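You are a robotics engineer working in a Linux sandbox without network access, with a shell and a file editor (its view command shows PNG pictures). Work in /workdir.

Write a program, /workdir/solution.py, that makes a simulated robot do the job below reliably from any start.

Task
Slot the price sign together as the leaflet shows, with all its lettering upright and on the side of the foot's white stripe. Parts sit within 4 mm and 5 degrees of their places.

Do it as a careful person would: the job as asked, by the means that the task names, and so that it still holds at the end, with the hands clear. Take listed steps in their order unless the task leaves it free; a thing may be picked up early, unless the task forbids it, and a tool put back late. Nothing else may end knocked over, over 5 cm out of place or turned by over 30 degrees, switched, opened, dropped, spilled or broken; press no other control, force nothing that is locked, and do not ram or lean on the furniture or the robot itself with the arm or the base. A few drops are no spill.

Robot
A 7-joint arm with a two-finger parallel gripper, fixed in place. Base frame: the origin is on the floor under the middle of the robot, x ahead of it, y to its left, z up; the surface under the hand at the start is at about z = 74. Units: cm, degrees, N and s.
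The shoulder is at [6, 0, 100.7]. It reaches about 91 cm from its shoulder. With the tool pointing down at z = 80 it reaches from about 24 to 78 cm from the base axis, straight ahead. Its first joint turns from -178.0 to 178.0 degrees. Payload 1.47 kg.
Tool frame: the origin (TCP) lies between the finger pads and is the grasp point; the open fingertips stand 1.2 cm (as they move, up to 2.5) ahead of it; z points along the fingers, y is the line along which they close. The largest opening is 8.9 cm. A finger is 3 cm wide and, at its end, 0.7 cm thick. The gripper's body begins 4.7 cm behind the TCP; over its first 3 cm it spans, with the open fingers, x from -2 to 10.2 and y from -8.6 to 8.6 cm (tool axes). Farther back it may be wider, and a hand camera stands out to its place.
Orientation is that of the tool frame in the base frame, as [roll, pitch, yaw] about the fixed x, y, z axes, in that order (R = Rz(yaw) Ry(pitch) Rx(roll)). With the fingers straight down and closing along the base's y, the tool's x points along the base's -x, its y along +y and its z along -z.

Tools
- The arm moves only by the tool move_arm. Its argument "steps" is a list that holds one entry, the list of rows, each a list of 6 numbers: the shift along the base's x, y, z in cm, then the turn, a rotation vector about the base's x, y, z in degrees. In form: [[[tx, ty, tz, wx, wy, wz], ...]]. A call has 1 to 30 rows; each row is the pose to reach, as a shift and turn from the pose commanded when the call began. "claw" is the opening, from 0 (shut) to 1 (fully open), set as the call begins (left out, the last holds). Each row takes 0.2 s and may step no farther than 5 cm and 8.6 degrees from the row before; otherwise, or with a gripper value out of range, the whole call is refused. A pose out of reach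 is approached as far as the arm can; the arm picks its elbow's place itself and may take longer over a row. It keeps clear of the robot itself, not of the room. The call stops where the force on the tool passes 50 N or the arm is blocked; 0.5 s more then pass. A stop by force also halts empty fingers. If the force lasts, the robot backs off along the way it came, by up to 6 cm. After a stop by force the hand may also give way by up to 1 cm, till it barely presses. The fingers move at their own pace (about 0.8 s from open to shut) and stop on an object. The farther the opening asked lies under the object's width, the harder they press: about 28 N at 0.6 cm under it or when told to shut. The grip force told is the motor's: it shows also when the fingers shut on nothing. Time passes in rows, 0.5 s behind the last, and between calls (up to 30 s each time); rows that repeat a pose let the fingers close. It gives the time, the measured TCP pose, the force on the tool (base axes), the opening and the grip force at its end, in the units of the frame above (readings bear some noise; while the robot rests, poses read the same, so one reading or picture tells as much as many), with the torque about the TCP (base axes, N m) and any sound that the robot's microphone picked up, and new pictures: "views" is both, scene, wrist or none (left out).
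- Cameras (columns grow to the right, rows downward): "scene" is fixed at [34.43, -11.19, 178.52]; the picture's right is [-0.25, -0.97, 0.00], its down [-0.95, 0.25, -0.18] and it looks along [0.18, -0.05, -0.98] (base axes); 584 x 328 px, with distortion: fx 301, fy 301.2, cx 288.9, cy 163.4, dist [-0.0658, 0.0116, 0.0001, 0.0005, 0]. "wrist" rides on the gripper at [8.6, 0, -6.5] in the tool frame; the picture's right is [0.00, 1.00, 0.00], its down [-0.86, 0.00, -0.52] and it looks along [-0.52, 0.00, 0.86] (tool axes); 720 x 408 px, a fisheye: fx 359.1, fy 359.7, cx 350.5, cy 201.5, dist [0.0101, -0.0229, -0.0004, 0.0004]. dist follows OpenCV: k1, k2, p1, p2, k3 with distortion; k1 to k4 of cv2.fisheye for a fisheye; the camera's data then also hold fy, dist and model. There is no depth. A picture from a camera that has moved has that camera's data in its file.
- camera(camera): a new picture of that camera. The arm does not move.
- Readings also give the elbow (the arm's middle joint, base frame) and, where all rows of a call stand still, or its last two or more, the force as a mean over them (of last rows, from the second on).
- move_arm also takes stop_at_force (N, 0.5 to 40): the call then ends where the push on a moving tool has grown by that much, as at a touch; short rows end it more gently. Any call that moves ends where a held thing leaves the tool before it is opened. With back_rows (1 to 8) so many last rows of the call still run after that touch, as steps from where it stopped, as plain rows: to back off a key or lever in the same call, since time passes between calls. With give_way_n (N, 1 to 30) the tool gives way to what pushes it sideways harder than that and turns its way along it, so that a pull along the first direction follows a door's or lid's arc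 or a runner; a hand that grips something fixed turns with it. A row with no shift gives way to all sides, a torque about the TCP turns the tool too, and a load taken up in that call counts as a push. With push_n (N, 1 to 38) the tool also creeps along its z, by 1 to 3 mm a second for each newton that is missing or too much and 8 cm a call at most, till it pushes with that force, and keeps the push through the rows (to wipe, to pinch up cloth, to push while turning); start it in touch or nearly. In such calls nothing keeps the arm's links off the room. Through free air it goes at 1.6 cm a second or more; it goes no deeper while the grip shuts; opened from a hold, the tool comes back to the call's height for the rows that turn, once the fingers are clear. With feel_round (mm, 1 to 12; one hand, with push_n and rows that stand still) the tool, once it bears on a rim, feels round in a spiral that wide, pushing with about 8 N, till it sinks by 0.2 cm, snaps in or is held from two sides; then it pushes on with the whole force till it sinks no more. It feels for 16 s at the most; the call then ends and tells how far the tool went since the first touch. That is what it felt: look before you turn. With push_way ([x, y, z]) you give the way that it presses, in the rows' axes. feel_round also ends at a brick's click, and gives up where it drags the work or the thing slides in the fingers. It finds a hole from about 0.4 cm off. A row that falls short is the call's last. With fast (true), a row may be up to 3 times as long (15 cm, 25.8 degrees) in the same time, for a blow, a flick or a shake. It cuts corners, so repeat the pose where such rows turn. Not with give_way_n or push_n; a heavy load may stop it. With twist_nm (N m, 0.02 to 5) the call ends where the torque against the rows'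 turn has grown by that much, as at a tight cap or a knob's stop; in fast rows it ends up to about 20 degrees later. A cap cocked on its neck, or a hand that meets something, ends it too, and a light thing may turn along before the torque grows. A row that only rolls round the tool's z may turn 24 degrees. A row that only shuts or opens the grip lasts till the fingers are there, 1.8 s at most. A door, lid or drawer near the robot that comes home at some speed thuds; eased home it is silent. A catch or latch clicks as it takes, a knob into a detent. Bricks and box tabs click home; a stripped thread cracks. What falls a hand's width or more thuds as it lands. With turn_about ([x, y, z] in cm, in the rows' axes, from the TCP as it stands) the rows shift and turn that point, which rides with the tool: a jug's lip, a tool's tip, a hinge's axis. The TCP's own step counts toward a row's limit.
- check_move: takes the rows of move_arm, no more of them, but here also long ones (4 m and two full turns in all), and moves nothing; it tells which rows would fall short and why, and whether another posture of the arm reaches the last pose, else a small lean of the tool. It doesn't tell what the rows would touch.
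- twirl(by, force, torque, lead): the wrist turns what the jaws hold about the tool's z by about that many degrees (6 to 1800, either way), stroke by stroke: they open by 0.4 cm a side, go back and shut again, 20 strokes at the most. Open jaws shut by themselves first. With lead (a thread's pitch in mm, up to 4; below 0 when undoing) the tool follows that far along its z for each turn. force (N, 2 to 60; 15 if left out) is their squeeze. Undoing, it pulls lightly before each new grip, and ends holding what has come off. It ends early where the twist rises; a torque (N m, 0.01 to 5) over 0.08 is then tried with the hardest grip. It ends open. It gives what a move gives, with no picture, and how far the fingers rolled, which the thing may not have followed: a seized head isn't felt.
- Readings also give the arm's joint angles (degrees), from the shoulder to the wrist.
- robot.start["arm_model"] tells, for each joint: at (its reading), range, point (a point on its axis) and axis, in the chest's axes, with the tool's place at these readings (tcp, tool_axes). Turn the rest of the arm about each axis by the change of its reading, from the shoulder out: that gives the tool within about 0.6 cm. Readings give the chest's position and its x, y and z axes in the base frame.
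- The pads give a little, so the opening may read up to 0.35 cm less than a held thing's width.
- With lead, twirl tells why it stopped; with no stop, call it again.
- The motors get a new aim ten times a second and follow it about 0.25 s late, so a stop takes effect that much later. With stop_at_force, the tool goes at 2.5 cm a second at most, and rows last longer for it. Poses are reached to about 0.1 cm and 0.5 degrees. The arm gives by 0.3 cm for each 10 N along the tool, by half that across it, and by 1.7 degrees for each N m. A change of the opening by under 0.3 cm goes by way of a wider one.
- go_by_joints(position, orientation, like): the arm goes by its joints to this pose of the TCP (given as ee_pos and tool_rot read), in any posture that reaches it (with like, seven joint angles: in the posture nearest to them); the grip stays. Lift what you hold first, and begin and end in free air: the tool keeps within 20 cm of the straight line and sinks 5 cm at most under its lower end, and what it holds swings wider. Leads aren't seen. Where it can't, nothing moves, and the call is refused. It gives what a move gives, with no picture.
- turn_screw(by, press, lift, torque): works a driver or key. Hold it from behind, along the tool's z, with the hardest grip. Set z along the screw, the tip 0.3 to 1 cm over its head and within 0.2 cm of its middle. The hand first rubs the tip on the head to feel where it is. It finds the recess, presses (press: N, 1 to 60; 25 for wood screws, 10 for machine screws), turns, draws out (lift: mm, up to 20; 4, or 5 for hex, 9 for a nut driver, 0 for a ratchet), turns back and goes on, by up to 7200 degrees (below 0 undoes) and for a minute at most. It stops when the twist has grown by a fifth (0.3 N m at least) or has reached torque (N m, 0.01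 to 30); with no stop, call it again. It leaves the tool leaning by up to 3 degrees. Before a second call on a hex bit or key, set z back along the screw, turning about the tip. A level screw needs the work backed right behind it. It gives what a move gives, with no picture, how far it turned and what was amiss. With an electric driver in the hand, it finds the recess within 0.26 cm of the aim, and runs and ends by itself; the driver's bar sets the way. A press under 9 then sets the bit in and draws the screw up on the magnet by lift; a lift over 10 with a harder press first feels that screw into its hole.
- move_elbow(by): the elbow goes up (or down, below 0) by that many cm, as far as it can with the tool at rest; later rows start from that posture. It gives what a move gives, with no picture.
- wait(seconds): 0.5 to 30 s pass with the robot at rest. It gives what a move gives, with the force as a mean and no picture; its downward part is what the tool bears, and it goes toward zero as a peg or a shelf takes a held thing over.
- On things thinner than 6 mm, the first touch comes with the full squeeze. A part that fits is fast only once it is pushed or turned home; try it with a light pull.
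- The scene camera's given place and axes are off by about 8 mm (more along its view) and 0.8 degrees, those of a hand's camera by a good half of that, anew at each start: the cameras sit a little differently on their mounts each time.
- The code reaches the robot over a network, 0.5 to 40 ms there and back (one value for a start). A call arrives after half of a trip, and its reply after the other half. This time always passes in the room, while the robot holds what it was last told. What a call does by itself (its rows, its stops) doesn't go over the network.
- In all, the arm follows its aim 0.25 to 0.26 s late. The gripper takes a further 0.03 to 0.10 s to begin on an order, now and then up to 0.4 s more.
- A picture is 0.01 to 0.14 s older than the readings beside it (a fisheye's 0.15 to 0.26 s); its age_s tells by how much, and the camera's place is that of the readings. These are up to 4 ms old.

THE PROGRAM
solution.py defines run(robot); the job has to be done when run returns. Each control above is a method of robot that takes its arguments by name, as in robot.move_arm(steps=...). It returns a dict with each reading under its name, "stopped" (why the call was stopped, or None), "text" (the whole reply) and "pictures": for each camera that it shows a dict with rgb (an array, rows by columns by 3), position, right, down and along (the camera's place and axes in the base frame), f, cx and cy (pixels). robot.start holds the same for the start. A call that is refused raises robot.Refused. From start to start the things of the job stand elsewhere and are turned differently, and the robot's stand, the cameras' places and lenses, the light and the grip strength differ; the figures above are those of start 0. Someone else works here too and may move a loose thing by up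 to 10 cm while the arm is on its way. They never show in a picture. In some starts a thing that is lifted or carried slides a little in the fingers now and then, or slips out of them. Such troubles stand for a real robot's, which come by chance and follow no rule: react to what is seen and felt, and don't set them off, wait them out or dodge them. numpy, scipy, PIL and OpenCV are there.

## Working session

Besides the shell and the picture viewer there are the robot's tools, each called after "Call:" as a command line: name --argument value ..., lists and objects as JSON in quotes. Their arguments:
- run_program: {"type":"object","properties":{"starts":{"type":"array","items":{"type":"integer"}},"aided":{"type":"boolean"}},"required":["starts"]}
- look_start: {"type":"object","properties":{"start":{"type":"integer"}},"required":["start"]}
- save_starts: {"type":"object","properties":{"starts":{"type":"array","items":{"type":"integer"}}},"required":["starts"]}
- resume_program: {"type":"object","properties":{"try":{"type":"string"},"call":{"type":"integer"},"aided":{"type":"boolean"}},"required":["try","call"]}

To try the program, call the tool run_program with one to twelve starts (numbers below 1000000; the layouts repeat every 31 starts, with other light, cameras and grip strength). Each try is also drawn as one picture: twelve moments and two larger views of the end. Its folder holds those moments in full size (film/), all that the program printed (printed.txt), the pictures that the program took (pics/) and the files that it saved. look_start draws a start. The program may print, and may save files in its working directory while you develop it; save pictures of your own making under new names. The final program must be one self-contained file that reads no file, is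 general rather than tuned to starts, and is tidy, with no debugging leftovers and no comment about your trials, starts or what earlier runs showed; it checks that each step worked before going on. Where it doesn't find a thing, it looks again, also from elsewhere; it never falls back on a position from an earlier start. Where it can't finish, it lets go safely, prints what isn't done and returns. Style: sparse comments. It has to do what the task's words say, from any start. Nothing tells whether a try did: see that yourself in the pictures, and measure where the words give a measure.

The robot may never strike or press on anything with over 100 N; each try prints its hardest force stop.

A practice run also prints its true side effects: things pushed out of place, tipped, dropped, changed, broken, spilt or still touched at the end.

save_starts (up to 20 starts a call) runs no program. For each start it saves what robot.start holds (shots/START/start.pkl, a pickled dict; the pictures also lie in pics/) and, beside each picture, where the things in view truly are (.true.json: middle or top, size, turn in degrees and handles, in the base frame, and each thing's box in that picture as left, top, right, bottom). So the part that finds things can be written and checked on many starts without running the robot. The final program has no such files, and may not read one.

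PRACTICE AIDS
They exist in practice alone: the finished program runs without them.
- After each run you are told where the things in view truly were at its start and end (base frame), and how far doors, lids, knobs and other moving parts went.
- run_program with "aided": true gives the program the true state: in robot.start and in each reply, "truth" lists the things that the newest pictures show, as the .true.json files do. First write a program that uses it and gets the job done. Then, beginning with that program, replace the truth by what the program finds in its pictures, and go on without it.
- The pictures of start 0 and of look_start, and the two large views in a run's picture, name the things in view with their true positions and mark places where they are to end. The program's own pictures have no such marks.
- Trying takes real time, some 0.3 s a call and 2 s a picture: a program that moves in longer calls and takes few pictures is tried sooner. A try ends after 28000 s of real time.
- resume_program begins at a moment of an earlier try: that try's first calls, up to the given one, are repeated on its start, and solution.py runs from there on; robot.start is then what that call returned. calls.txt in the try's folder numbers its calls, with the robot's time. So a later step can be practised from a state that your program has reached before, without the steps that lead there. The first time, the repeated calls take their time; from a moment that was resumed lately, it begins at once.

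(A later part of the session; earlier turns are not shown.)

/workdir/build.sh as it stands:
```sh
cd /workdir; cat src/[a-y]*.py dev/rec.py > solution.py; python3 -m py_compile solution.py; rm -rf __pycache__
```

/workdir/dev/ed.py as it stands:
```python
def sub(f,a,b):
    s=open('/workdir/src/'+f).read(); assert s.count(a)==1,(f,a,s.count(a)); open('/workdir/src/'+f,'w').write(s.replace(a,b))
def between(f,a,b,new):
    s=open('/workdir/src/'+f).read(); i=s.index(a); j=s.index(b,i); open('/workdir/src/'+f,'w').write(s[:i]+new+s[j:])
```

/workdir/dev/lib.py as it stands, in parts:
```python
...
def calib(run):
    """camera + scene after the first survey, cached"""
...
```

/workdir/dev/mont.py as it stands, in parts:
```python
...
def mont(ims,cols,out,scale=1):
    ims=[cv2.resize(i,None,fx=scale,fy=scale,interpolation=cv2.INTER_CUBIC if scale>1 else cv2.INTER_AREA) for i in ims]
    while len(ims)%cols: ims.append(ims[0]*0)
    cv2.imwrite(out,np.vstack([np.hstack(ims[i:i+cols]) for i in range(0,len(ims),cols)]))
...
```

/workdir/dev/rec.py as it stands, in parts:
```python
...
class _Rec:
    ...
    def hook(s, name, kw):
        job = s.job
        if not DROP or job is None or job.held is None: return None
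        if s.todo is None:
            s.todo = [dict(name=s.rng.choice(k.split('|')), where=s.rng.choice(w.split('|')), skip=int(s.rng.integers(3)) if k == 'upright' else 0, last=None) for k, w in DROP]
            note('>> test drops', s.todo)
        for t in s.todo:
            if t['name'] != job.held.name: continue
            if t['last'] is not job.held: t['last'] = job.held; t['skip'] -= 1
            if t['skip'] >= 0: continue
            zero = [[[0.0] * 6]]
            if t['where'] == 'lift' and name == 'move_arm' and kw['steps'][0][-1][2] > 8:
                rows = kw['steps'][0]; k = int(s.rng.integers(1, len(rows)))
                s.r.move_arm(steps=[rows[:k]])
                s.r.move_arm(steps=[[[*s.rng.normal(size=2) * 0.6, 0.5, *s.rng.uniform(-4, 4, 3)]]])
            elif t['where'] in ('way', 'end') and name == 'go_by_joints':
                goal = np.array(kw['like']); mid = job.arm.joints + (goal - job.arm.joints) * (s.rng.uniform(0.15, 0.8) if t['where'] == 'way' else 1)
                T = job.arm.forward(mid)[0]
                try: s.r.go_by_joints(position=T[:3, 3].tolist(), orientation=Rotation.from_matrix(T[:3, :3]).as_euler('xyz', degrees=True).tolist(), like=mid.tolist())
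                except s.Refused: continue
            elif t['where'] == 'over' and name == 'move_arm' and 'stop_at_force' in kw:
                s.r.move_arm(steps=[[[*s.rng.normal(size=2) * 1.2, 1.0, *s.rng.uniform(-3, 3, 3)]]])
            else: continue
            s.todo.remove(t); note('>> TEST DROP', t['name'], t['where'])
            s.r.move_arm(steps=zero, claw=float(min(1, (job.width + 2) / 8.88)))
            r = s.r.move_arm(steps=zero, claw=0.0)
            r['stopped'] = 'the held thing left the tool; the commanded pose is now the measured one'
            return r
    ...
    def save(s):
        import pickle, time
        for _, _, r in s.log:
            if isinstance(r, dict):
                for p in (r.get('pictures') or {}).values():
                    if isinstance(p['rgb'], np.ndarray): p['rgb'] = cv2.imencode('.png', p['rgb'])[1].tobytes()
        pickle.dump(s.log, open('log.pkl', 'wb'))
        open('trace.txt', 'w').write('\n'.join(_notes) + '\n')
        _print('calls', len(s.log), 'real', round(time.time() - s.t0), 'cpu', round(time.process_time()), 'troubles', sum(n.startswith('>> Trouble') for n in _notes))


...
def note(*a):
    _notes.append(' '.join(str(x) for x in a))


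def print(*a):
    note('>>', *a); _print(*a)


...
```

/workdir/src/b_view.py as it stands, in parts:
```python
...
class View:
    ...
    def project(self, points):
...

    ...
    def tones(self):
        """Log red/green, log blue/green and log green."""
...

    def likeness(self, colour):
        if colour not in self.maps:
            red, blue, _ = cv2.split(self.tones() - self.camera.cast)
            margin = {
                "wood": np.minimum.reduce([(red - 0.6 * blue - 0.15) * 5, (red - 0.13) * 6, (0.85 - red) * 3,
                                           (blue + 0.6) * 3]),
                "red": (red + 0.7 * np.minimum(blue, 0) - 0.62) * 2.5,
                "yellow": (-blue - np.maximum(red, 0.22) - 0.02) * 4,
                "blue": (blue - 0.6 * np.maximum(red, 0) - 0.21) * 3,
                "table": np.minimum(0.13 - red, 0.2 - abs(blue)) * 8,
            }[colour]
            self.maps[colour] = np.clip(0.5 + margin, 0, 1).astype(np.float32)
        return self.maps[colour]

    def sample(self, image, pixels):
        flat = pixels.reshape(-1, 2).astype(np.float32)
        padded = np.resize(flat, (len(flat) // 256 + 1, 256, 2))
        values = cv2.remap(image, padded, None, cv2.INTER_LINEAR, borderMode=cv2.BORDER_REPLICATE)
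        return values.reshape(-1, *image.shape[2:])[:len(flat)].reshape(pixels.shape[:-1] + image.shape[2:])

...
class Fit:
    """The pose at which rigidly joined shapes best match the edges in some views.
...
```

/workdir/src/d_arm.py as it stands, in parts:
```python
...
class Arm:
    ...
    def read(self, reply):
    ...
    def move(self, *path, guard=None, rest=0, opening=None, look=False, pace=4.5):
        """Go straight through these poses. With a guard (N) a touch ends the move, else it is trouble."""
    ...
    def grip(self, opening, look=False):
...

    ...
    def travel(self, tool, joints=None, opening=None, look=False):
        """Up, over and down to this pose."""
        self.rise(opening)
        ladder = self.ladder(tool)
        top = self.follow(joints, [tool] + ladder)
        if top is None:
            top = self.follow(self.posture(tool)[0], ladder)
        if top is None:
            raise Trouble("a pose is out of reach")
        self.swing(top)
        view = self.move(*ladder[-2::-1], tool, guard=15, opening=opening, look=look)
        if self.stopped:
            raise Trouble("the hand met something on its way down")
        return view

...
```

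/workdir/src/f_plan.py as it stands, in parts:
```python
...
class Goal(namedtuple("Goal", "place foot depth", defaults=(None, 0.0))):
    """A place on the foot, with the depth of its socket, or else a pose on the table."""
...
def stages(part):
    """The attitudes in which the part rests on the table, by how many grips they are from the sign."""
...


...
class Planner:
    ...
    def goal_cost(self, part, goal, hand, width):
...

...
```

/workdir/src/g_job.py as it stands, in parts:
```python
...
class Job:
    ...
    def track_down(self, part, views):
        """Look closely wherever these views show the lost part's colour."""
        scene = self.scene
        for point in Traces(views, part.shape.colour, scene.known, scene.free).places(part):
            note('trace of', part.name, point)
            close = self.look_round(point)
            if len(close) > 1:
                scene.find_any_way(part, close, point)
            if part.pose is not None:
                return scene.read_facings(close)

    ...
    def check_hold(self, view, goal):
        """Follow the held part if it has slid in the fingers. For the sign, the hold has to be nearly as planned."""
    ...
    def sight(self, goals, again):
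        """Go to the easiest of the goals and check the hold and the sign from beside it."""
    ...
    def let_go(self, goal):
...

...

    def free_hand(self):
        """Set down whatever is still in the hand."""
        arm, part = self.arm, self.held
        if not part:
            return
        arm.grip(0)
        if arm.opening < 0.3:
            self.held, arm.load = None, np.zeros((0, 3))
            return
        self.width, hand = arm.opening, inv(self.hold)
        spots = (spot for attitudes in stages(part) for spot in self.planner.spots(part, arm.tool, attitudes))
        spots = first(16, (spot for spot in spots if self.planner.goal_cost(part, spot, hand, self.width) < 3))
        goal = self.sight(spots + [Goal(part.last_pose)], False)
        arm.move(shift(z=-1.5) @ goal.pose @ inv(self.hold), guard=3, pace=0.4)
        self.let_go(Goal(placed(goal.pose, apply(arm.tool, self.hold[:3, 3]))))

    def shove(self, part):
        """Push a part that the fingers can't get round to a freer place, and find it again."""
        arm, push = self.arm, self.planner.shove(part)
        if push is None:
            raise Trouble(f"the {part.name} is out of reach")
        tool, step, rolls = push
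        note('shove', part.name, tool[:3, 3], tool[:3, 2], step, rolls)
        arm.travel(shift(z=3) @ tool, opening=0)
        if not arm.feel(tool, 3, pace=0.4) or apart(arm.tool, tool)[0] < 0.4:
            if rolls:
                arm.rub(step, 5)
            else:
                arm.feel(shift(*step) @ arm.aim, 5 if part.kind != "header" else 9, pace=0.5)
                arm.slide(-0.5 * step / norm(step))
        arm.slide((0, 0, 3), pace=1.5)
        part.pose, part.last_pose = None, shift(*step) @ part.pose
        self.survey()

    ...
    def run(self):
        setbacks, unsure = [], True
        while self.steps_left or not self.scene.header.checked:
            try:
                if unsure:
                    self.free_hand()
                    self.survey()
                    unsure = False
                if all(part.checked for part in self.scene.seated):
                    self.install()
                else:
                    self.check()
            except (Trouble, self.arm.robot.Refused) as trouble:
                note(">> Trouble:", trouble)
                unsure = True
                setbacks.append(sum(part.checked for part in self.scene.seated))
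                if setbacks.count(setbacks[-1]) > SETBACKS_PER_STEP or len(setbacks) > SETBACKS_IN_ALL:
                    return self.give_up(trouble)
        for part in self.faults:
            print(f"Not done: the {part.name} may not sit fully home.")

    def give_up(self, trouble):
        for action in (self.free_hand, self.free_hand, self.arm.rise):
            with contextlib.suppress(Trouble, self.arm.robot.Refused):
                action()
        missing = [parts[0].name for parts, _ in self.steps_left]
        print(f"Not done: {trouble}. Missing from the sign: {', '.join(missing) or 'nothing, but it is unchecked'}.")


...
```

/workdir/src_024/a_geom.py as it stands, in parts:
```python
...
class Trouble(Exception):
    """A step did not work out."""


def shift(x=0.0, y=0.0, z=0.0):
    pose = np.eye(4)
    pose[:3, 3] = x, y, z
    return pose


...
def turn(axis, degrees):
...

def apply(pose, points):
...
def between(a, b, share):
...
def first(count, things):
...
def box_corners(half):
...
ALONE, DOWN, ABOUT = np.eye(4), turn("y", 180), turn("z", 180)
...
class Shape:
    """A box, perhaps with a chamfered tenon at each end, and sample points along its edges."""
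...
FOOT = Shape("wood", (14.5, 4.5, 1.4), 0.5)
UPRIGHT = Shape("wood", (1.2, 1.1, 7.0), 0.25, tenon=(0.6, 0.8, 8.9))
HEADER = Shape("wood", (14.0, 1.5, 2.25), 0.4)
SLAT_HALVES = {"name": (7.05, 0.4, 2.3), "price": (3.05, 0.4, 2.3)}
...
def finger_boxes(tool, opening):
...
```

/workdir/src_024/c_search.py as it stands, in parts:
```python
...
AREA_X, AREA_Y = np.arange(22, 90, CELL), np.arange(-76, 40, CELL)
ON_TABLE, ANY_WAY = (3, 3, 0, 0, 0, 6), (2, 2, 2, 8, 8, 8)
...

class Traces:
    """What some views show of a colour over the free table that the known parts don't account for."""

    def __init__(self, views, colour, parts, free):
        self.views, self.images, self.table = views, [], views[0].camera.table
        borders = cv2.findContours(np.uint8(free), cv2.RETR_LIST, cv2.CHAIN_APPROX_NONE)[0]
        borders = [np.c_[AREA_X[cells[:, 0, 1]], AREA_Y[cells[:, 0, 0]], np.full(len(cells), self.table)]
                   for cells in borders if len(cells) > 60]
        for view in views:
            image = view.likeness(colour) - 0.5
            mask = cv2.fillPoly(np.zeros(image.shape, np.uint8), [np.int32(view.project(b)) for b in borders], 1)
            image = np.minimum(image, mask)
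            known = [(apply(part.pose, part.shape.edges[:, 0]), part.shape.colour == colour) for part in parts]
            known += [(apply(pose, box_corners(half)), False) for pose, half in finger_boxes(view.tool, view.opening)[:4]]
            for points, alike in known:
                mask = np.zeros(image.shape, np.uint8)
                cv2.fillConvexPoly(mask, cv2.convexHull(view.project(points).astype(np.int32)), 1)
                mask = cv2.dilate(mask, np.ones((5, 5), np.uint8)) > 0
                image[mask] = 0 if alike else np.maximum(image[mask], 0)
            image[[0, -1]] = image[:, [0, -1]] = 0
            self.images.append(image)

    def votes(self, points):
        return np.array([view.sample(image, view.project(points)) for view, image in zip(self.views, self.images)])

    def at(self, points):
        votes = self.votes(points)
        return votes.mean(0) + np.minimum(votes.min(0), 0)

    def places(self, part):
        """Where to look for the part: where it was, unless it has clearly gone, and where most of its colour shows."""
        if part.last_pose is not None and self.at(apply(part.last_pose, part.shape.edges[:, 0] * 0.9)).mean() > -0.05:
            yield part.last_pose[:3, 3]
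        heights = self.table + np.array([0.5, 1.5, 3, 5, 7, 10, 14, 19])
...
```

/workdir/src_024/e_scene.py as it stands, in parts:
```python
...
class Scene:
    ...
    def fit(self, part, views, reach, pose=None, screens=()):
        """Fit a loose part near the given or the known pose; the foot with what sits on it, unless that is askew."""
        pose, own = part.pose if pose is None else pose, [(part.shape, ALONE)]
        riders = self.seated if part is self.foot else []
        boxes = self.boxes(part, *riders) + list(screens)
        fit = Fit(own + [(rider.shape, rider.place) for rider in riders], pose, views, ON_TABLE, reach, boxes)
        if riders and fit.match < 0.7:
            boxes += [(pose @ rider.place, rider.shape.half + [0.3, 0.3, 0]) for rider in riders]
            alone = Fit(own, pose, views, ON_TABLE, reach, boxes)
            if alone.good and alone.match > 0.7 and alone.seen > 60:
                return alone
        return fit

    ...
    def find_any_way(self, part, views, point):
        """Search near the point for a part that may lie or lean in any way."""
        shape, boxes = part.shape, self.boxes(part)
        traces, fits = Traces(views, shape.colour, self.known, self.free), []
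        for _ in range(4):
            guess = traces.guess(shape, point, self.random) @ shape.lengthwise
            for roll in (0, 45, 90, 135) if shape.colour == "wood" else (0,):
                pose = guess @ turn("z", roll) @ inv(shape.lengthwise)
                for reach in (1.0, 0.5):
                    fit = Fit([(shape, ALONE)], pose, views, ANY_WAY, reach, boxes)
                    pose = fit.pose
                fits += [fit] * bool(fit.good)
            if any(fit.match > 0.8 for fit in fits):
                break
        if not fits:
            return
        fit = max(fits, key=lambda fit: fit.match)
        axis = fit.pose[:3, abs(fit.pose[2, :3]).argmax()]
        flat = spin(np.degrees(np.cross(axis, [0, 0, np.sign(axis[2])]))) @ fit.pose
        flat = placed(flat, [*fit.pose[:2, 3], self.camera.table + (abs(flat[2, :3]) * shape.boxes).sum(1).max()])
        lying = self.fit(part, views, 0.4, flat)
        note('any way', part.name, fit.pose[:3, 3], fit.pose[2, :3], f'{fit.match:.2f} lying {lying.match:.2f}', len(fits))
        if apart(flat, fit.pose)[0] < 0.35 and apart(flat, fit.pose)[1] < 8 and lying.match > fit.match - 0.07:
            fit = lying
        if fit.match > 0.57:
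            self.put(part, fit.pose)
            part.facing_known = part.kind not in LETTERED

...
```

```bash
cd /workdir; cp -r src src_027; cat > dev/e5.py <<'EOF'
exec(open('dev/ed.py').read())
sub('a_geom.py', '''    """A step did not work out."""
''', '''    """A step did not work out."""


class Bump(Trouble):
    """The hand, or what it holds, came down on something."""
''')
sub('d_arm.py', 'raise Trouble("the hand met something on its way down")', 'raise Bump("the hand met something on its way down")')
between('g_job.py', '    def free_hand(self):', '    def shove(self, part):', '''    def free_hand(self):
        """Set down whatever is still in the hand, turning it as little as possible."""
        arm, part = self.arm, self.held
        if not part:
            return
        view = arm.grip(0, look=True)
        if arm.opening < 0.3:
            self.held, arm.load = None, np.zeros((0, 3))
            return
        self.width = arm.opening
        self.check_hold(view, Goal(None))
        up, hand = (arm.tool @ self.hold)[2], inv(self.hold)
        groups = sorted(stages(part), key=lambda attitudes: min(norm((attitude[2] - up)[:3]) for attitude in attitudes))
        spots = (spot for attitudes in groups for spot in self.planner.spots(part, arm.tool, attitudes))
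        spots = first(16, (spot for spot in spots if self.planner.goal_cost(part, spot, hand, self.width) < 3))
        with contextlib.suppress(Bump):
            goal = self.sight(spots + [Goal(part.last_pose)], False)
            arm.move(shift(z=-1.5) @ goal.pose @ inv(self.hold), guard=3, pace=0.4)
        self.let_go(Goal(arm.tool @ self.hold))

''')
sub('g_job.py', '''            except (Trouble, self.arm.robot.Refused) as trouble:
                note(">> Trouble:", trouble)
''', '''            except Exception as trouble:
                note(">> Trouble:", trouble, '' if isinstance(trouble, Trouble) else 'CRASH ' + __import__('traceback').format_exc())
''')
sub('g_job.py', 'with contextlib.suppress(Trouble, self.arm.robot.Refused):', 'with contextlib.suppress(Exception):')
s=open('dev/rec.py').read()
s=s.replace("name == 'move_arm' and 'stop_at_force' in kw:", "name == 'move_arm' and kw.get('stop_at_force', 99) < 10:")
s=s.replace("r = s.r.move_arm(steps=zero, claw=0.0)", "r = s.r.move_arm(steps=zero, claw=0.0, **({'views': kw['views']} if 'views' in kw else {}))")
s=s.replace("'troubles', sum(n.startswith('>> Trouble') for n in _notes))", "'troubles', sum(n.startswith('>> Trouble') for n in _notes), 'crashes', sum('CRASH' in n for n in _notes))")
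open('dev/rec.py','w').write(s)
EOF
python3 dev/e5.py; sh build.sh; grep -n ">>" runs/027_start5/trace.txt | head -30; cat dev/bench.py; cat dev/show.py
```

```text
27:>> test drops [{'name': np.str_('upright'), 'where': np.str_('way'), 'skip': 1, 'last': None}, {'name': np.str_('blue price slat'), 'where': np.str_('end'), 'skip': 0, 'last': None}]
58:>> TEST DROP upright way
60:>> Trouble: the arm was stopped: the held thing left the tool; the commanded pose is now the measured one
342:>> Trouble: the upright would not go in
522:>> TEST DROP blue price slat end
524:>> Trouble: the arm was stopped: the held thing left the tool; the commanded pose is now the measured one
from lib import *
import lib, time, multiprocessing as mp
lib.note=lambda *a:None
cases=pickle.load(open('bench.pkl','rb'))
c=dict([c for c in cases if c['run']=='022_start19'][0]); import re
sv=[x for x in open('../runs/022_start19/trace.txt').read().split('\n')[368:] if x.startswith('survey')][0]
cases.append(dict(run='022_start19',name='yellow name slat',point=np.array([72,-5,78.]),calls=[228,230,232,234],res=None,survey=eval(sv[7:],{'array':np.array})))
def build(c,pack=None):
    cam,sc,V=pack or calib(c['run'])
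    for p,(n,e) in zip(sc.parts,c['survey']):
        p.place=None; p.last_pose=None
        p.pose=None if e is None else shift(*e[0])@turn('z',e[1])@(p.shape.at_rest if e[0][2]<80 else ALONE)
    ps=[p for p in sc.parts if p.name==c['name']]
    if c['res'] is not None: part=min(ps,key=lambda p: 5 if p.pose is None else norm(p.pose[:3,3]-c['res'][0]))
    else: part=min(ps,key=lambda p: 0 if p.pose is None else 1+norm(p.pose[:3,3]-c['point']))
    part.pose=None
    return sc,part,[V[n] for n in c['calls']]
def one(run):
    pack=calib(run); out=[]
    for k,c in enumerate(cases):
        if c['run']!=run or (SEL and k not in SEL): continue
        sc,part,views=build(c,pack); got=[]
        lib.note=lambda *a: got.append(a)
        t=time.time(); sc.find_any_way(part,views,c['point']); t=time.time()-t
        g=[a for a in got if a[0]=='any way']
        r=c['res']
        out.append((k,f"{k} {run[1:]} {c['name'][:12]:12s} "+('-' if part.pose is None else f"{part.pose[:3,3].round(1)} {abs(part.pose[2,:3]).round(1)} {g[-1][4]}")+f" {t:.0f}s"+('' if r is None else f" was {r[2]} d={99 if part.pose is None else norm(r[0]-part.pose[:3,3]):.1f}")))
    return out
SEL=[int(x) for x in sys.argv[1].split(',')] if len(sys.argv)>1 and sys.argv[1][0].isdigit() else []
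if __name__=='__main__':
    runs=sorted({c['run'] for k,c in enumerate(cases) if not SEL or k in SEL})
    with mp.Pool(2) as P:
        for k,l in sorted(sum(P.map(one,runs,1),[])): print(l)
from lib import *
d=sys.argv[1]; L=loadlog('../runs/'+d); ims=[]
for n in map(int,sys.argv[2].split(',')):
    im=L[n][2]['pictures']['wrist']['rgb'][...,::-1].copy(); cv2.putText(im,str(n),(5,25),0,.8,(0,255,255),2); ims.append(im)
mont(ims,2,'../v/a.png',float(sys.argv[3]) if len(sys.argv)>3 else 1)
```

```bash
cd /workdir/dev; sed -n 55,100p ../runs/027_start5/trace.txt | cut -c1-260; python3 show.py 027_start5 45,47,49,51,61,63 0.9
```

```text
held upright [-0.    0.04  0.06] 94 1.00 1.00
   #40 161.7 move [55.61, -47.18, 78.49] [180.0, -44.9, -4.4] [-57, 43, 12, 96, 72, 23, -110] F [-0.8, 0.5, -0.9] w 2.39   
   #41 163.8 move [55.53, -47.13, 99.12] [180.0, -44.9, -4.4] [-52, 22, 2, 96, 51, 38, -81] F [-0.1, -0.9, 0.1] w 2.39   
>> TEST DROP upright way
   #42 170.2 go_b [48.04, -21.9, 107.01] [-146.5, 31.1, -128.7] [-37, -24, 3, 139, 45, 34, 73] F [-0.02, -0.04, -0.01] w 0.0  the held thing left the tool; the commanded pose is now the  
>> Trouble: the arm was stopped: the held thing left the tool; the commanded pose is now the measured one
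   #43 171.2 move [48.04, -21.9, 107.01] [-146.5, 31.1, -128.7] [-37, -24, 3, 139, 45, 34, 73] F [0.08, -0.24, 0.0] w 0.0   
   #44 173.1 go_b [56.01, 14.11, 108.02] [179.7, -30.9, 0.3] [15, -13, 3, 123, -13, 40, 26] F [0.0, 1.1, 0.6] w 0.0   
   #45 175.0 move [55.96, 13.98, 108.07] [179.9, -30.9, 0.2] [15, -13, 2, 123, -13, 40, 26] F [-0.05, 0.22, 0.15] w 8.88 PIC  
   #46 177.4 go_b [53.94, -34.04, 107.96] [179.9, -30.9, 0.1] [-32, 3, -9, 103, 26, 51, -54] F [-0.1, -0.2, 0.2] w 8.88   
   #47 178.5 move [53.94, -34.0, 108.0] [179.8, -30.9, 0.1] [-32, 3, -9, 103, 26, 51, -54] F [0.15, 0.09, 0.3] w 8.88 PIC  
   #48 181.5 go_b [54.99, -27.4, 99.52] [179.8, 0.1, -90.0] [-21, 17, -9, 90, 3, 72, 58] F [-0.3, 0.4, -0.5] w 8.88   
   #49 182.7 move [55.0, -27.42, 99.54] [179.9, 0.1, -90.0] [-21, 17, -9, 90, 3, 72, 58] F [-0.28, -0.28, -0.22] w 8.88 PIC  
   #50 185.9 go_b [47.03, 1.93, 99.45] [179.9, 0.0, 70.1] [3, -12, 0, 125, 0, 66, -67] F [-0.8, 0.3, -0.8] w 8.88   
   #51 187.1 move [47.04, 1.93, 99.47] [179.9, -0.1, 70.0] [3, -12, 0, 125, 0, 66, -67] F [0.29, -0.07, -0.04] w 8.88 PIC  
trace of upright [49.2  20.   78.94]
   #52 193.4 go_b [54.46, 15.15, 98.02] [-180.0, 1.0, -42.6] [21, 7, -4, 106, 1, 67, 58] F [-0.6, -0.2, -0.4] w 8.88   
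   #53 194.6 move [54.45, 15.12, 98.11] [-180.0, 1.0, -43.1] [21, 7, -4, 105, 1, 67, 59] F [0.08, -0.13, 0.19] w 8.88 PIC  
   #54 199.5 go_b [44.3, 14.72, 98.01] [179.7, 1.0, -133.1] [20, -12, 0, 128, 0, 63, 153] F [0.2, 0.0, 0.0] w 8.88   
   #55 200.6 move [44.32, 14.73, 98.02] [179.7, 1.0, -133.0] [20, -12, 0, 128, 0, 63, 153] F [-0.15, -0.15, -0.03] w 8.88 PIC  
   #56 206.9 go_b [43.93, 24.93, 98.04] [-179.7, 1.1, 137.2] [38, -3, -4, 118, -1, 64, -102] F [0.5, -0.8, -0.3] w 8.88   
   #57 208.1 move [43.94, 24.92, 98.05] [-179.8, 1.1, 137.1] [38, -3, -4, 118, -1, 64, -102] F [0.06, 0.25, -0.03] w 8.88 PIC  
   #58 210.4 go_b [50.77, 21.7, 97.47] [-179.9, -10.9, 46.8] [31, -2, -6, 120, 5, 51, -25] F [0.3, 0.3, -0.4] w 8.88   
   #59 211.5 move [50.82, 21.74, 97.21] [-179.9, -10.9, 47.0] [31, -1, -6, 121, 5, 50, -25] F [-0.2, 0.03, 0.23] w 8.88 PIC  
survey [('foot', (array([ 54.03, -12.03,  75.34]), -90)), ('blue nam', (array([60.86, 13.94, 76.84]), 91)), ('blue pri', (array([72.29,  3.36, 76.84]), -86)), ('red name', (array([49.83, 13.71, 76.84]), 92)), ('red pric', (array([77.77,  3.74, 76.84]), 94)), (
mount [ 0.28  0.27 -0.82] [-0.11  0.26  0.17] 73.936871938183
   #60 227.9 go_b [55.6, -19.15, 98.45] [-180.0, 1.0, -77.6] [-14, 11, -7, 99, 2, 69, 54] F [0.5, 0.3, 0.2] w 8.88   
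   #61 229.0 move [55.58, -19.1, 98.46] [-179.9, 1.0, -77.5] [-14, 11, -7, 99, 2, 69, 54] F [-0.03, -0.04, 0.18] w 8.88 PIC  
   #62 233.3 go_b [47.04, -13.55, 98.4] [179.9, 1.2, -167.4] [-64, -11, 43, 123, 9, 64, 141] F [-0.2, -0.9, 0.8] w 8.88   
   #63 234.4 move [47.05, -13.57, 98.42] [179.9, 1.2, -167.3] [-64, -11, 42, 123, 9, 64, 141] F [0.34, -0.1, 0.22] w 8.88 PIC  
   #64 240.6 go_b [52.46, -5.0, 98.4] [179.7, 0.9, 102.5] [-23, -1, 17, 115, 0, 65, -108] F [0.0, 0.9, 0.2] w 8.88   
   #65 241.8 move [52.47, -4.99, 98.4] [179.8, 0.9, 102.5] [-23, -1, 17, 115, 0, 65, -108] F [0.09, 0.21, -0.15] w 8.88 PIC  
   #66 244.2 go_b [56.38, -11.54, 97.66] [-180.0, -11.0, 12.4] [-26, 1, 12, 116, 5, 52, -30] F [-0.4, -1.0, 0.2] w 8.88   
   #67 245.3 move [56.35, -11.5, 97.61] [179.9, -11.0, 12.6] [-26, 1, 12, 116, 5, 52, -30] F [0.0, 0.16, 0.03] w 8.88 PIC  
trace of upright [79.6   5.2  74.44]
   #68 248.1 go_b [77.61, -7.42, 99.71] [-157.7, -6.7, -48.7] [-7, 36, -3, 68, 17, 57, 30] F [0.7, -0.3, -0.5] w 8.88   
   #69 249.2 move [77.52, -7.39, 99.74] [-157.9, -6.6, -48.6] [-7, 36, -3, 68, 17, 57, 30] F [0.33, 0.19, 0.11] w 8.88 PIC  
   #70 253.4 go_b [71.41, 0.77, 97.32] [179.9, 1.0, -151.3] [22, 44, -41, 60, 28, 83, 139] F [0.5, 0.3, 0.3] w 8.88   
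   #71 254.5 move [71.43, 0.71, 96.98] [179.9, 1.0, -151.2] [23, 44, -41, 60, 28, 82, 138] F [0.03, 0.32, -0.16] w 8.88 PIC  
   #72 256.5 go_b [67.27, 8.34, 99.61] [-168.2, -30.2, -111.8] [37, 40, -30, 63, -12, 86, 122] F [-0.2, 1.0, 0.1] w 8.88   
   #73 258.7 go_b [70.31, 22.08, 97.9] [-179.7, -63.0, -61.4] [46, 50, -17, 61, -49, 82, 108] F [0.1, 0.8, 0.3] w 8.88   
   #74 260.6 move [70.3, 22.16, 97.79] [-179.7, -63.0, -61.4] [46, 50, -17, 60, -49, 82, 108] F [0.0, 0.1, 0.19] w 8.88 PIC  
trace of upright [49.2  18.8  78.94]
   #75 271.4 go_b [63.27, 14.41, 99.58] [167.6, -24.7, -49.9] [29, 27, -6, 79, -24, 80, 81] F [-0.1, 0.4, -0.3] w 8.88   
   #76 272.7 go_b [54.38, 13.81, 98.0] [180.0, 0.9, -44.2] [18, 6, -2, 107, 1, 66, 59] F [-1.3, -0.1, -0.4] w 8.88   
   #77 273.9 move [54.37, 13.82, 98.0] [180.0, 1.0, -44.2] [18, 6, -2, 107, 1, 67, 59] F [0.05, -0.16, -0.05] w 8.88 PIC  
```

View /workdir/v/a.png

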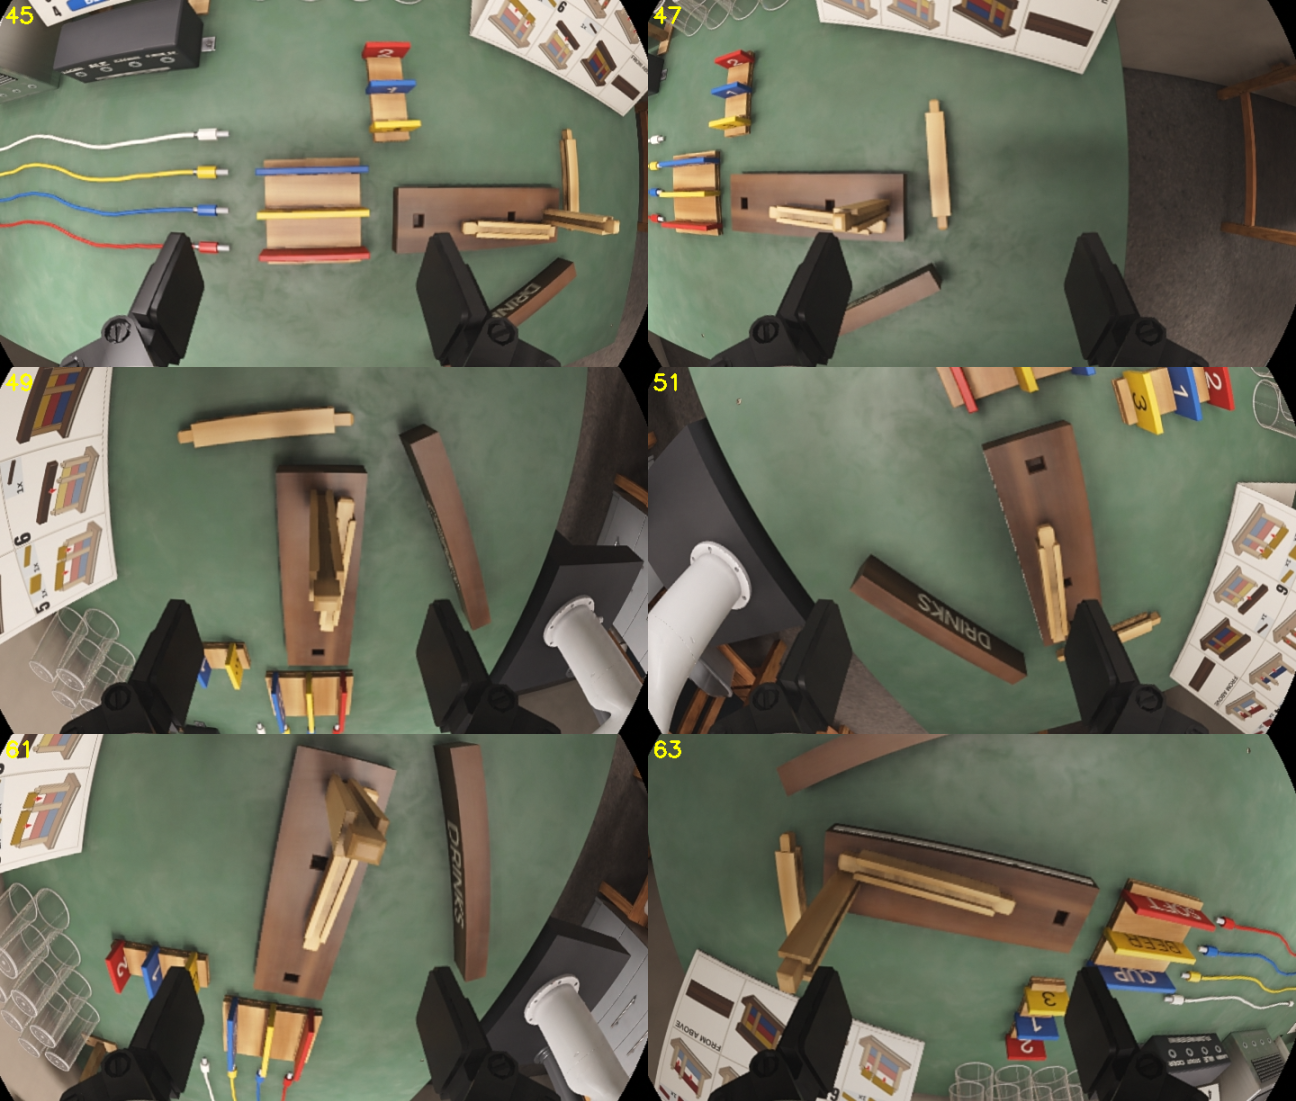

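```bash
cd /workdir; cat > dev/e6.py <<'EOF'
exec(open('dev/ed.py').read())
sub('a_geom.py', '''UPRIGHT = Shape("wood", (1.2, 1.1, 7.0), 0.25, tenon=(0.6, 0.8, 8.9))
''', '''UPRIGHT, PALE_UPRIGHT = (Shape(colour, (1.2, 1.1, 7.0), 0.25, tenon=(0.6, 0.8, 8.9)) for colour in ("wood", "pine"))
''')
between('b_view.py', '    def likeness(self, colour):', '    def sample(self', '''    def likeness(self, colour):
        """How much each pixel looks like this colour, from 0 to 1. Pine is the paler of the two woods."""
        if colour not in self.maps:
            red, blue, green = cv2.split(self.tones() - self.camera.cast)
            wood = np.minimum.reduce([(red - 0.6 * blue - 0.15) * 5, (red - 0.13) * 6, (0.85 - red) * 3, (blue + 0.6) * 3])
            margin = {
                "wood": wood,
                "pine": np.minimum(wood, (0.33 - red - blue + 0.15 * green) * 5),
                "red": (red + 0.7 * np.minimum(blue, 0) - 0.62) * 2.5,
                "yellow": (-blue - np.maximum(red, 0.22) - 0.02) * 4,
                "blue": (blue - 0.6 * np.maximum(red, 0) - 0.21) * 3,
                "table": np.minimum(0.13 - red, 0.2 - abs(blue)) * 8,
            }[colour]
            if colour == "pine":
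                margin = cv2.morphologyEx(margin, cv2.MORPH_OPEN, np.ones((5, 5), np.uint8))
            self.maps[colour] = np.clip(0.5 + margin, 0, 1).astype(np.float32)
        return self.maps[colour]

''')
between('c_search.py', 'class Traces:', '    def votes(self', '''class Traces:
    """What some views show of a shape's colour over the free table that the known parts don't account for."""

    def __init__(self, views, shape, parts, free):
        self.views, self.images, self.table = views, [], views[0].camera.table
        borders = cv2.findContours(np.uint8(free), cv2.RETR_LIST, cv2.CHAIN_APPROX_NONE)[0]
        borders = [np.c_[AREA_X[cells[:, 0, 1]], AREA_Y[cells[:, 0, 0]], np.full(len(cells), self.table)]
                   for cells in borders if len(cells) > 60]
        for view in views:
            image = view.likeness(shape.colour) - 0.5
            mask = cv2.fillPoly(np.zeros(image.shape, np.uint8), [np.int32(view.project(b)) for b in borders], 1)
            image = np.minimum(image, mask)
            known = [(apply(part.pose, part.shape.edges[:, 0]), part.shape) for part in parts]
            known += [(apply(pose, box_corners(half)), None) for pose, half in finger_boxes(view.tool, view.opening)[:4]]
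            for points, other in known:
                mask = np.zeros(image.shape, np.uint8)
                cv2.fillConvexPoly(mask, cv2.convexHull(view.project(points).astype(np.int32)), 1)
                mask = cv2.dilate(mask, np.ones((5, 5), np.uint8)) > 0
                if shape is UPRIGHT and other in (FOOT, HEADER):
                    image[mask] = np.minimum(image, view.likeness("pine") - 0.5)[mask].clip(0)
                else:
                    image[mask] = 0 if other and other.colour == shape.colour else image[mask].clip(0)
            image[[0, -1]] = image[:, [0, -1]] = 0
            self.images.append(image)

''')
sub('g_job.py', 'Traces(views, part.shape.colour, scene.known', 'Traces(views, part.shape, scene.known')
sub('e_scene.py', 'Traces(views, shape.colour, self.known', 'Traces(views, shape, self.known')
sub('e_scene.py', '''            for roll in (0, 45, 90, 135) if shape.colour == "wood" else (0,):
                pose = guess @ turn("z", roll) @ inv(shape.lengthwise)
                for reach in (1.0, 0.5):
                    fit = Fit([(shape, ALONE)], pose, views, ANY_WAY, reach, boxes)
''', '''            for roll, look in itertools.product((0, 45, 90, 135) if shape.colour == "wood" else (0,), looks):
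                pose = guess @ turn("z", roll) @ inv(shape.lengthwise)
                for reach in (1.0, 0.5):
                    fit = Fit([(look, ALONE)], pose, views, ANY_WAY, reach, boxes)
''')
sub('e_scene.py', '''        traces, fits = Traces(views, shape, self.known, self.free), []
''', '''        traces, fits = Traces(views, shape, self.known, self.free), []
        looks = (UPRIGHT, PALE_UPRIGHT) if shape is UPRIGHT else (shape,)
''')
EOF
python3 dev/e6.py; cd dev; cat > t5.py <<'EOF'
from lib import *
import time
cam,sc,V=calib('027_start5')
sv=[x for x in open('../runs/027_start5/trace.txt').read().split('\n')[60:] if x.startswith('survey')][0]
sv=eval(sv[7:],{'array':np.array}); print(sv)
for p,(n,e) in zip(sc.parts,sv):
    p.place=None; p.last_pose=None
    p.pose=None if e is None else shift(*e[0])@turn('z',e[1])@(p.shape.at_rest if e[0][2]<80 else ALONE)
part=[p for p in sc.uprights if p.pose is None][0]
ims=[]
for calls in ((45,47,49,51),(61,63,65,67)):
    views=[V[n] for n in calls]
    tr=Traces(views,part.shape,sc.known,sc.free)
    pl=list(tr.places(part)); print(pl)
    ims+= [cv2.cvtColor(np.uint8((im+.5).clip(0,1)*255),cv2.COLOR_GRAY2BGR) for im in tr.images]
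t=time.time(); sc.find_any_way(part,views,np.array([54,-16,78.])); print(part.pose,time.time()-t)
print([ (n, sc.fit(part,[V[n]],0.4).good, round(sc.fit(part,[V[n]],0.4).match,2), sc.fit(part,[V[n]],0.4).change) for n in (61,63,65,67,49,51)])
mont(ims,2,'../v/a.png',0.7)
EOF
OMP_NUM_THREADS=1 python3 t5.py
```

```text
[('foot', (array([ 54.03, -12.03,  75.34]), -90)), ('blue nam', (array([60.86, 13.94, 76.84]), 91)), ('blue pri', (array([72.29,  3.36, 76.84]), -86)), ('red name', (array([49.83, 13.71, 76.84]), 92)), ('red pric', (array([77.77,  3.74, 76.84]), 94)), ('yellow n', (array([55.36, 13.81, 76.84]), 91)), ('yellow p', (array([66.8 ,  2.96, 76.84]), -86)), ('name sla', (array([55.37, 13.84, 74.77]), 92)), ('price sl', (array([72.31,  3.37, 74.77]), 94)), ('header', (array([ 37.88, -18.43,  76.19]), 118)), ('upright', (array([ 53.95, -23.53,  83.74]), -90)), ('upright', (array([ 59.74, -31.11,  75.04]), 94)), ('upright', None)]
[array([ 52.4 , -15.6 ,  76.94]), array([52.8 , -5.6 , 74.44]), array([ 51.6 , -25.6 ,  74.44])]
[array([ 52.4 , -13.2 ,  80.94]), array([ 52.  , -23.2 ,  76.94]), array([79.6 ,  5.2 , 74.44])]
any way upright [ 52.36 -15.51  77.93] [ 1.    0.01 -0.  ] 0.89 lying 0.00 5
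[[ -0.01   1.     0.09  52.36]
 [  0.    -0.09   1.   -15.51]
 [  1.     0.01  -0.    77.93]
 [  0.     0.     0.     1.  ]] 5.640622615814209
[(61, True, np.float64(0.64), array([ 0.39, -0.15,  0.  ,  0.  , -0.  ,  0.45])), (63, True, np.float64(0.75), array([-0.01, -0.  , -0.  , -0.  , -0.  ,  0.04])), (65, np.False_, np.float64(0.49), array([-0.04, -0.65,  0.  ,  0.  ,  0.  ,  0.04])), (67, True, np.float64(0.75), array([-0.05,  0.04, -0.  ,  0.  ,  0.  , -0.5 ])), (49, True, np.float64(0.89), array([-0.01, -0.03,  0.  ,  0.  ,  0.  , -0.02])), (51, np.False_, np.float64(0.49), array([-0.06, -0.46, -0.  ,  0.  , -0.  ,  0.09]))]
```

View /workdir/v/a.png

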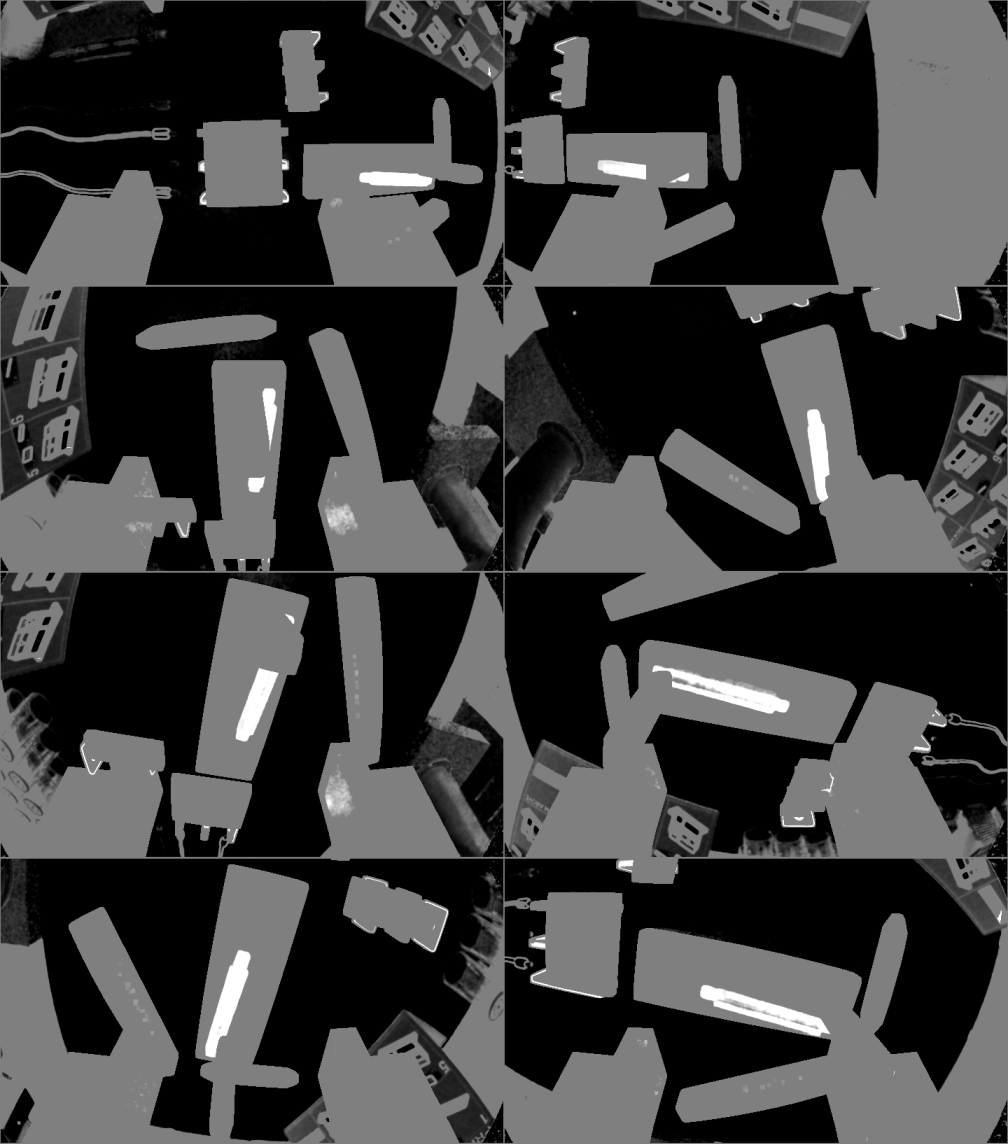

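```bash
cd /workdir; cat > dev/e7.py <<'EOF'
exec(open('dev/ed.py').read())
sub('e_scene.py', '''        fit = Fit(own + [(rider.shape, rider.place) for rider in riders], pose, views, ON_TABLE, reach, boxes)
''', '''        fit = Fit(own + [(rider.shape, rider.place) for rider in riders], pose, views, ON_TABLE, reach, boxes)
        if part.shape is UPRIGHT and fit.match < 0.8:
            pale = Fit([(PALE_UPRIGHT, ALONE)], pose, views, ON_TABLE, reach, boxes)
            if pale.good and pale.match > fit.match:
                return pale
''')
EOF
python3 dev/e7.py; cd dev; OMP_NUM_THREADS=1 python3 t5.py | tail -1; OMP_NUM_THREADS=1 timeout 550 python3 bench.py > bench_new.txt; cat bench_new.txt | cut -c1-150
```

```text
[(61, True, np.float64(0.92), array([-0.  ,  0.  , -0.  , -0.  ,  0.  ,  0.14])), (63, True, np.float64(0.77), array([-0.01, -0.  , -0.  , -0.  , -0.  ,  0.04])), (65, True, np.float64(0.82), array([ 0.02, -0.01,  0.  , -0.  , -0.  , -0.09])), (67, True, np.float64(0.97), array([-0.01,  0.01,  0.  ,  0.  ,  0.  ,  0.02])), (49, True, np.float64(0.89), array([-0.01, -0.03,  0.  ,  0.  ,  0.  , -0.02])), (51, np.False_, np.float64(0.49), array([-0.06, -0.46, -0.  ,  0.  , -0.  ,  0.09]))]
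0 20_start19 upright      [ 74.7 -43.1  75.1] [0. 1. 0.] 0.72 lying 0.73 17s was 0.72 d=0.1
1 20_start22 red name sla [43.4  1.2 76. ] [0. 1. 0.] 0.74 lying 0.13 8s was 0.73 d=0.0
2 21_start0 blue name sl [51.6  2.3 75.9] [0. 1. 0.] 0.83 lying 0.37 2s was 0.83 d=0.0
3 21_start0 header       - 14s
4 21_start0 header       [ 50.  -21.8  77.6] [0.1 0.1 1. ] 0.94 lying 0.30 4s was 0.94 d=0.0
5 21_start11 blue price s [65.2 20.4 76. ] [0.  0.4 0.9] 0.89 lying 0.22 2s
6 21_start11 blue price s - 6s
7 21_start11 yellow price [67.7 25.  76.8] [0. 0. 1.] 0.84 lying 0.16 2s
8 21_start11 yellow price [67.7 25.  76.8] [0. 0. 1.] 0.83 lying 0.17 2s was 0.52 d=1.1
9 21_start11 yellow price [67.7 25.  76.8] [0. 0. 1.] 0.73 lying 0.19 6s was 0.79 d=0.0
10 21_start11 header       [48.8  6.5 77.7] [0.1 0.  1. ] 0.93 lying 0.27 4s was 0.93 d=0.0
11 21_start22 upright      [ 65.4 -46.7  75. ] [0. 1. 0.] 0.90 lying 0.89 5s was 0.9 d=0.1
12 21_start22 upright      [ 65.7 -46.4  75. ] [0. 1. 0.] 0.76 lying 0.81 18s was 0.76 d=0.1
13 21_start22 red name sla [30.9  5.  74.3] [0. 1. 0.] 0.93 lying 0.93 2s was 0.93 d=0.1
14 21_start22 red name sla [26.1  4.  74.3] [0. 1. 0.] 0.82 lying 0.82 2s was 0.82 d=0.1
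15 21_start3 blue price s [61.3  5.6 76. ] [0. 1. 0.] 0.74 lying 0.25 7s was 0.74 d=0.0
16 21_start3 header       - 11s
17 21_start3 header       [ 51.2 -21.6  76.1] [0. 0. 1.] 0.99 lying 0.99 2s
18 21_start3 header       [ 51.2 -21.6  76.1] [0. 0. 1.] 0.93 lying 0.93 2s
19 21_start3 header       - 10s
20 21_start5 blue price s [71.4  4.8 77.9] [0. 0. 1.] 0.90 lying 0.45 2s was 0.9 d=0.0
21 21_start5 red price sl [ 53.4 -20.   91.4] [0.3 0.3 0.9] 0.91 lying 0.59 2s was 0.91 d=0.0
22 21_start5 header       [ 38.4 -18.6  76.2] [0. 0. 1.] 0.97 lying 0.97 4s was 0.97 d=0.0
23 21_start6 blue price s [67.1 18.8 76.8] [0. 0. 1.] 0.83 lying 0.27 2s was 0.84 d=0.0
24 21_start6 header       [ 47.  -10.2  76.2] [0. 0. 1.] 0.92 lying 0.91 4s was 0.92 d=0.0
25 21_start7 blue name sl [54.  18.8 75.9] [0. 1. 0.] 0.91 lying 0.27 2s was 0.88 d=0.0
26 21_start7 blue name sl [51.9 19.1 75.9] [0. 1. 0.] 0.94 lying 0.20 1s was 0.52 d=1.3
27 21_start7 yellow name  [49.1 18.9 76.8] [0. 0. 1.] 0.80 lying 0.53 7s was 0.78 d=0.0
28 21_start9 blue price s [58.5 -6.1 74.3] [0. 1. 0.] 0.99 lying 0.98 2s was 0.99 d=0.0
29 21_start9 header       [ 48.  -20.8  76.2] [0. 0. 1.] 0.96 lying 0.95 4s was 0.96 d=0.0
30 22_start10 upright      - 19s
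31 22_start10 upright      - 22s
32 22_start10 upright      [ 60.4 -35.2  85.7] [0. 0. 1.] 0.94 lying 0.23 7s
33 22_start10 upright      [ 60.5 -35.2  85.7] [0. 0. 1.] 0.89 lying 0.29 5s was 0.86 d=14.6
34 22_start10 upright      - 22s
35 22_start10 upright      [ 60.4 -35.2  85.7] [0. 0. 1.] 0.85 lying 0.27 7s was 0.84 d=0.0
36 22_start12 red price sl [74.1 -2.8 74.4] [0. 1. 0.] 0.97 lying 0.97 6s
37 22_start12 red price sl [74.1 -2.8 74.4] [0. 1. 0.] 0.93 lying 0.93 2s
38 22_start12 red price sl [74.1 -2.8 74.4] [0. 1. 0.] 0.99 lying 1.00 2s
39 22_start13 upright      [ 57.2 -43.2  75.1] [0. 1. 0.] 0.92 lying 0.93 4s was 0.92 d=0.0
40 22_start13 blue name sl [57.8  6.6 77.9] [0. 0. 1.] 0.95 lying 0.32 2s was 0.95 d=0.0
41 22_start15 upright      [ 53.5 -28.2  75.1] [0. 1. 0.] 0.88 lying 0.90 5s was 0.87 d=0.1
42 22_start15 red name sla [50.  22.2 76. ] [0. 1. 0.] 0.79 lying 0.26 8s was 0.79 d=0.0
43 22_start16 upright      [ 53.5 -46.9  75.2] [1. 0. 0.] 0.88 lying 0.86 4s was 0.88 d=0.0
44 22_start16 upright      [ 69.7 -31.9  77. ] [0.  1.  0.3] 0.89 lying 0.44 4s was 0.89 d=0.0
45 22_start16 yellow name  [ 57.4 -19.5  76.3] [0. 0. 1.] 0.90 lying 0.91 2s
46 22_start16 yellow name  [ 57.4 -19.5  76.3] [0. 0. 1.] 0.94 lying 0.97 2s
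47 22_start16 yellow name  [ 57.4 -19.5  76.3] [0. 0. 1.] 0.89 lying 0.87 2s was 0.89 d=0.0
48 22_start19 upright      [ 71.6 -32.4  75.1] [0. 1. 0.] 0.87 lying 0.89 4s was 0.86 d=0.0
49 22_start22 upright      [ 70.5 -12.3  75.2] [1. 0. 0.] 0.70 lying 0.72 23s was 0.54 d=0.2
50 22_start22 upright      [ 56.5 -50.6  75.1] [0. 1. 0.] 0.82 lying 0.82 4s was 0.82 d=0.1
51 22_start22 upright      [ 68.8 -38.6  75.1] [0. 1. 0.] 0.88 lying 0.87 4s was 0.88 d=0.0
52 22_start4 upright      [ 59.8 -37.4  75.1] [1. 0. 0.] 0.85 lying 0.85 5s was 0.85 d=0.0
53 22_start4 red price sl [ 72.4 -14.1  79.1] [0. 0. 1.] 0.90 lying 0.46 2s
54 22_start4 yellow price [64.  17.  76.8] [0. 0. 1.] 0.86 lying 0.15 2s was 0.87 d=0.0
55 22_start7 upright      [ 58.8 -29.7  75.1] [0. 1. 0.] 0.97 lying 0.96 6s was 0.95 d=0.0
56 22_start7 red name sla [44.9 19.1 76.8] [0. 0. 1.] 0.95 lying 0.43 2s was 0.95 d=0.0
57 22_start8 upright      [ 62.5 -36.7  75.1] [0. 1. 0.] 0.88 lying 0.87 5s was 0.88 d=0.0
58 22_start8 blue name sl [60.5 21.6 76.9] [0.  0.2 1. ] 0.91 lying 0.49 2s was 0.91 d=0.0
59 22_start19 yellow name  [72.3 -2.9 79.1] [0.  0.3 1. ] 0.93 lying 0.58 2s
```

```bash
cd /workdir; sh build.sh
```

```text
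(no output)
```

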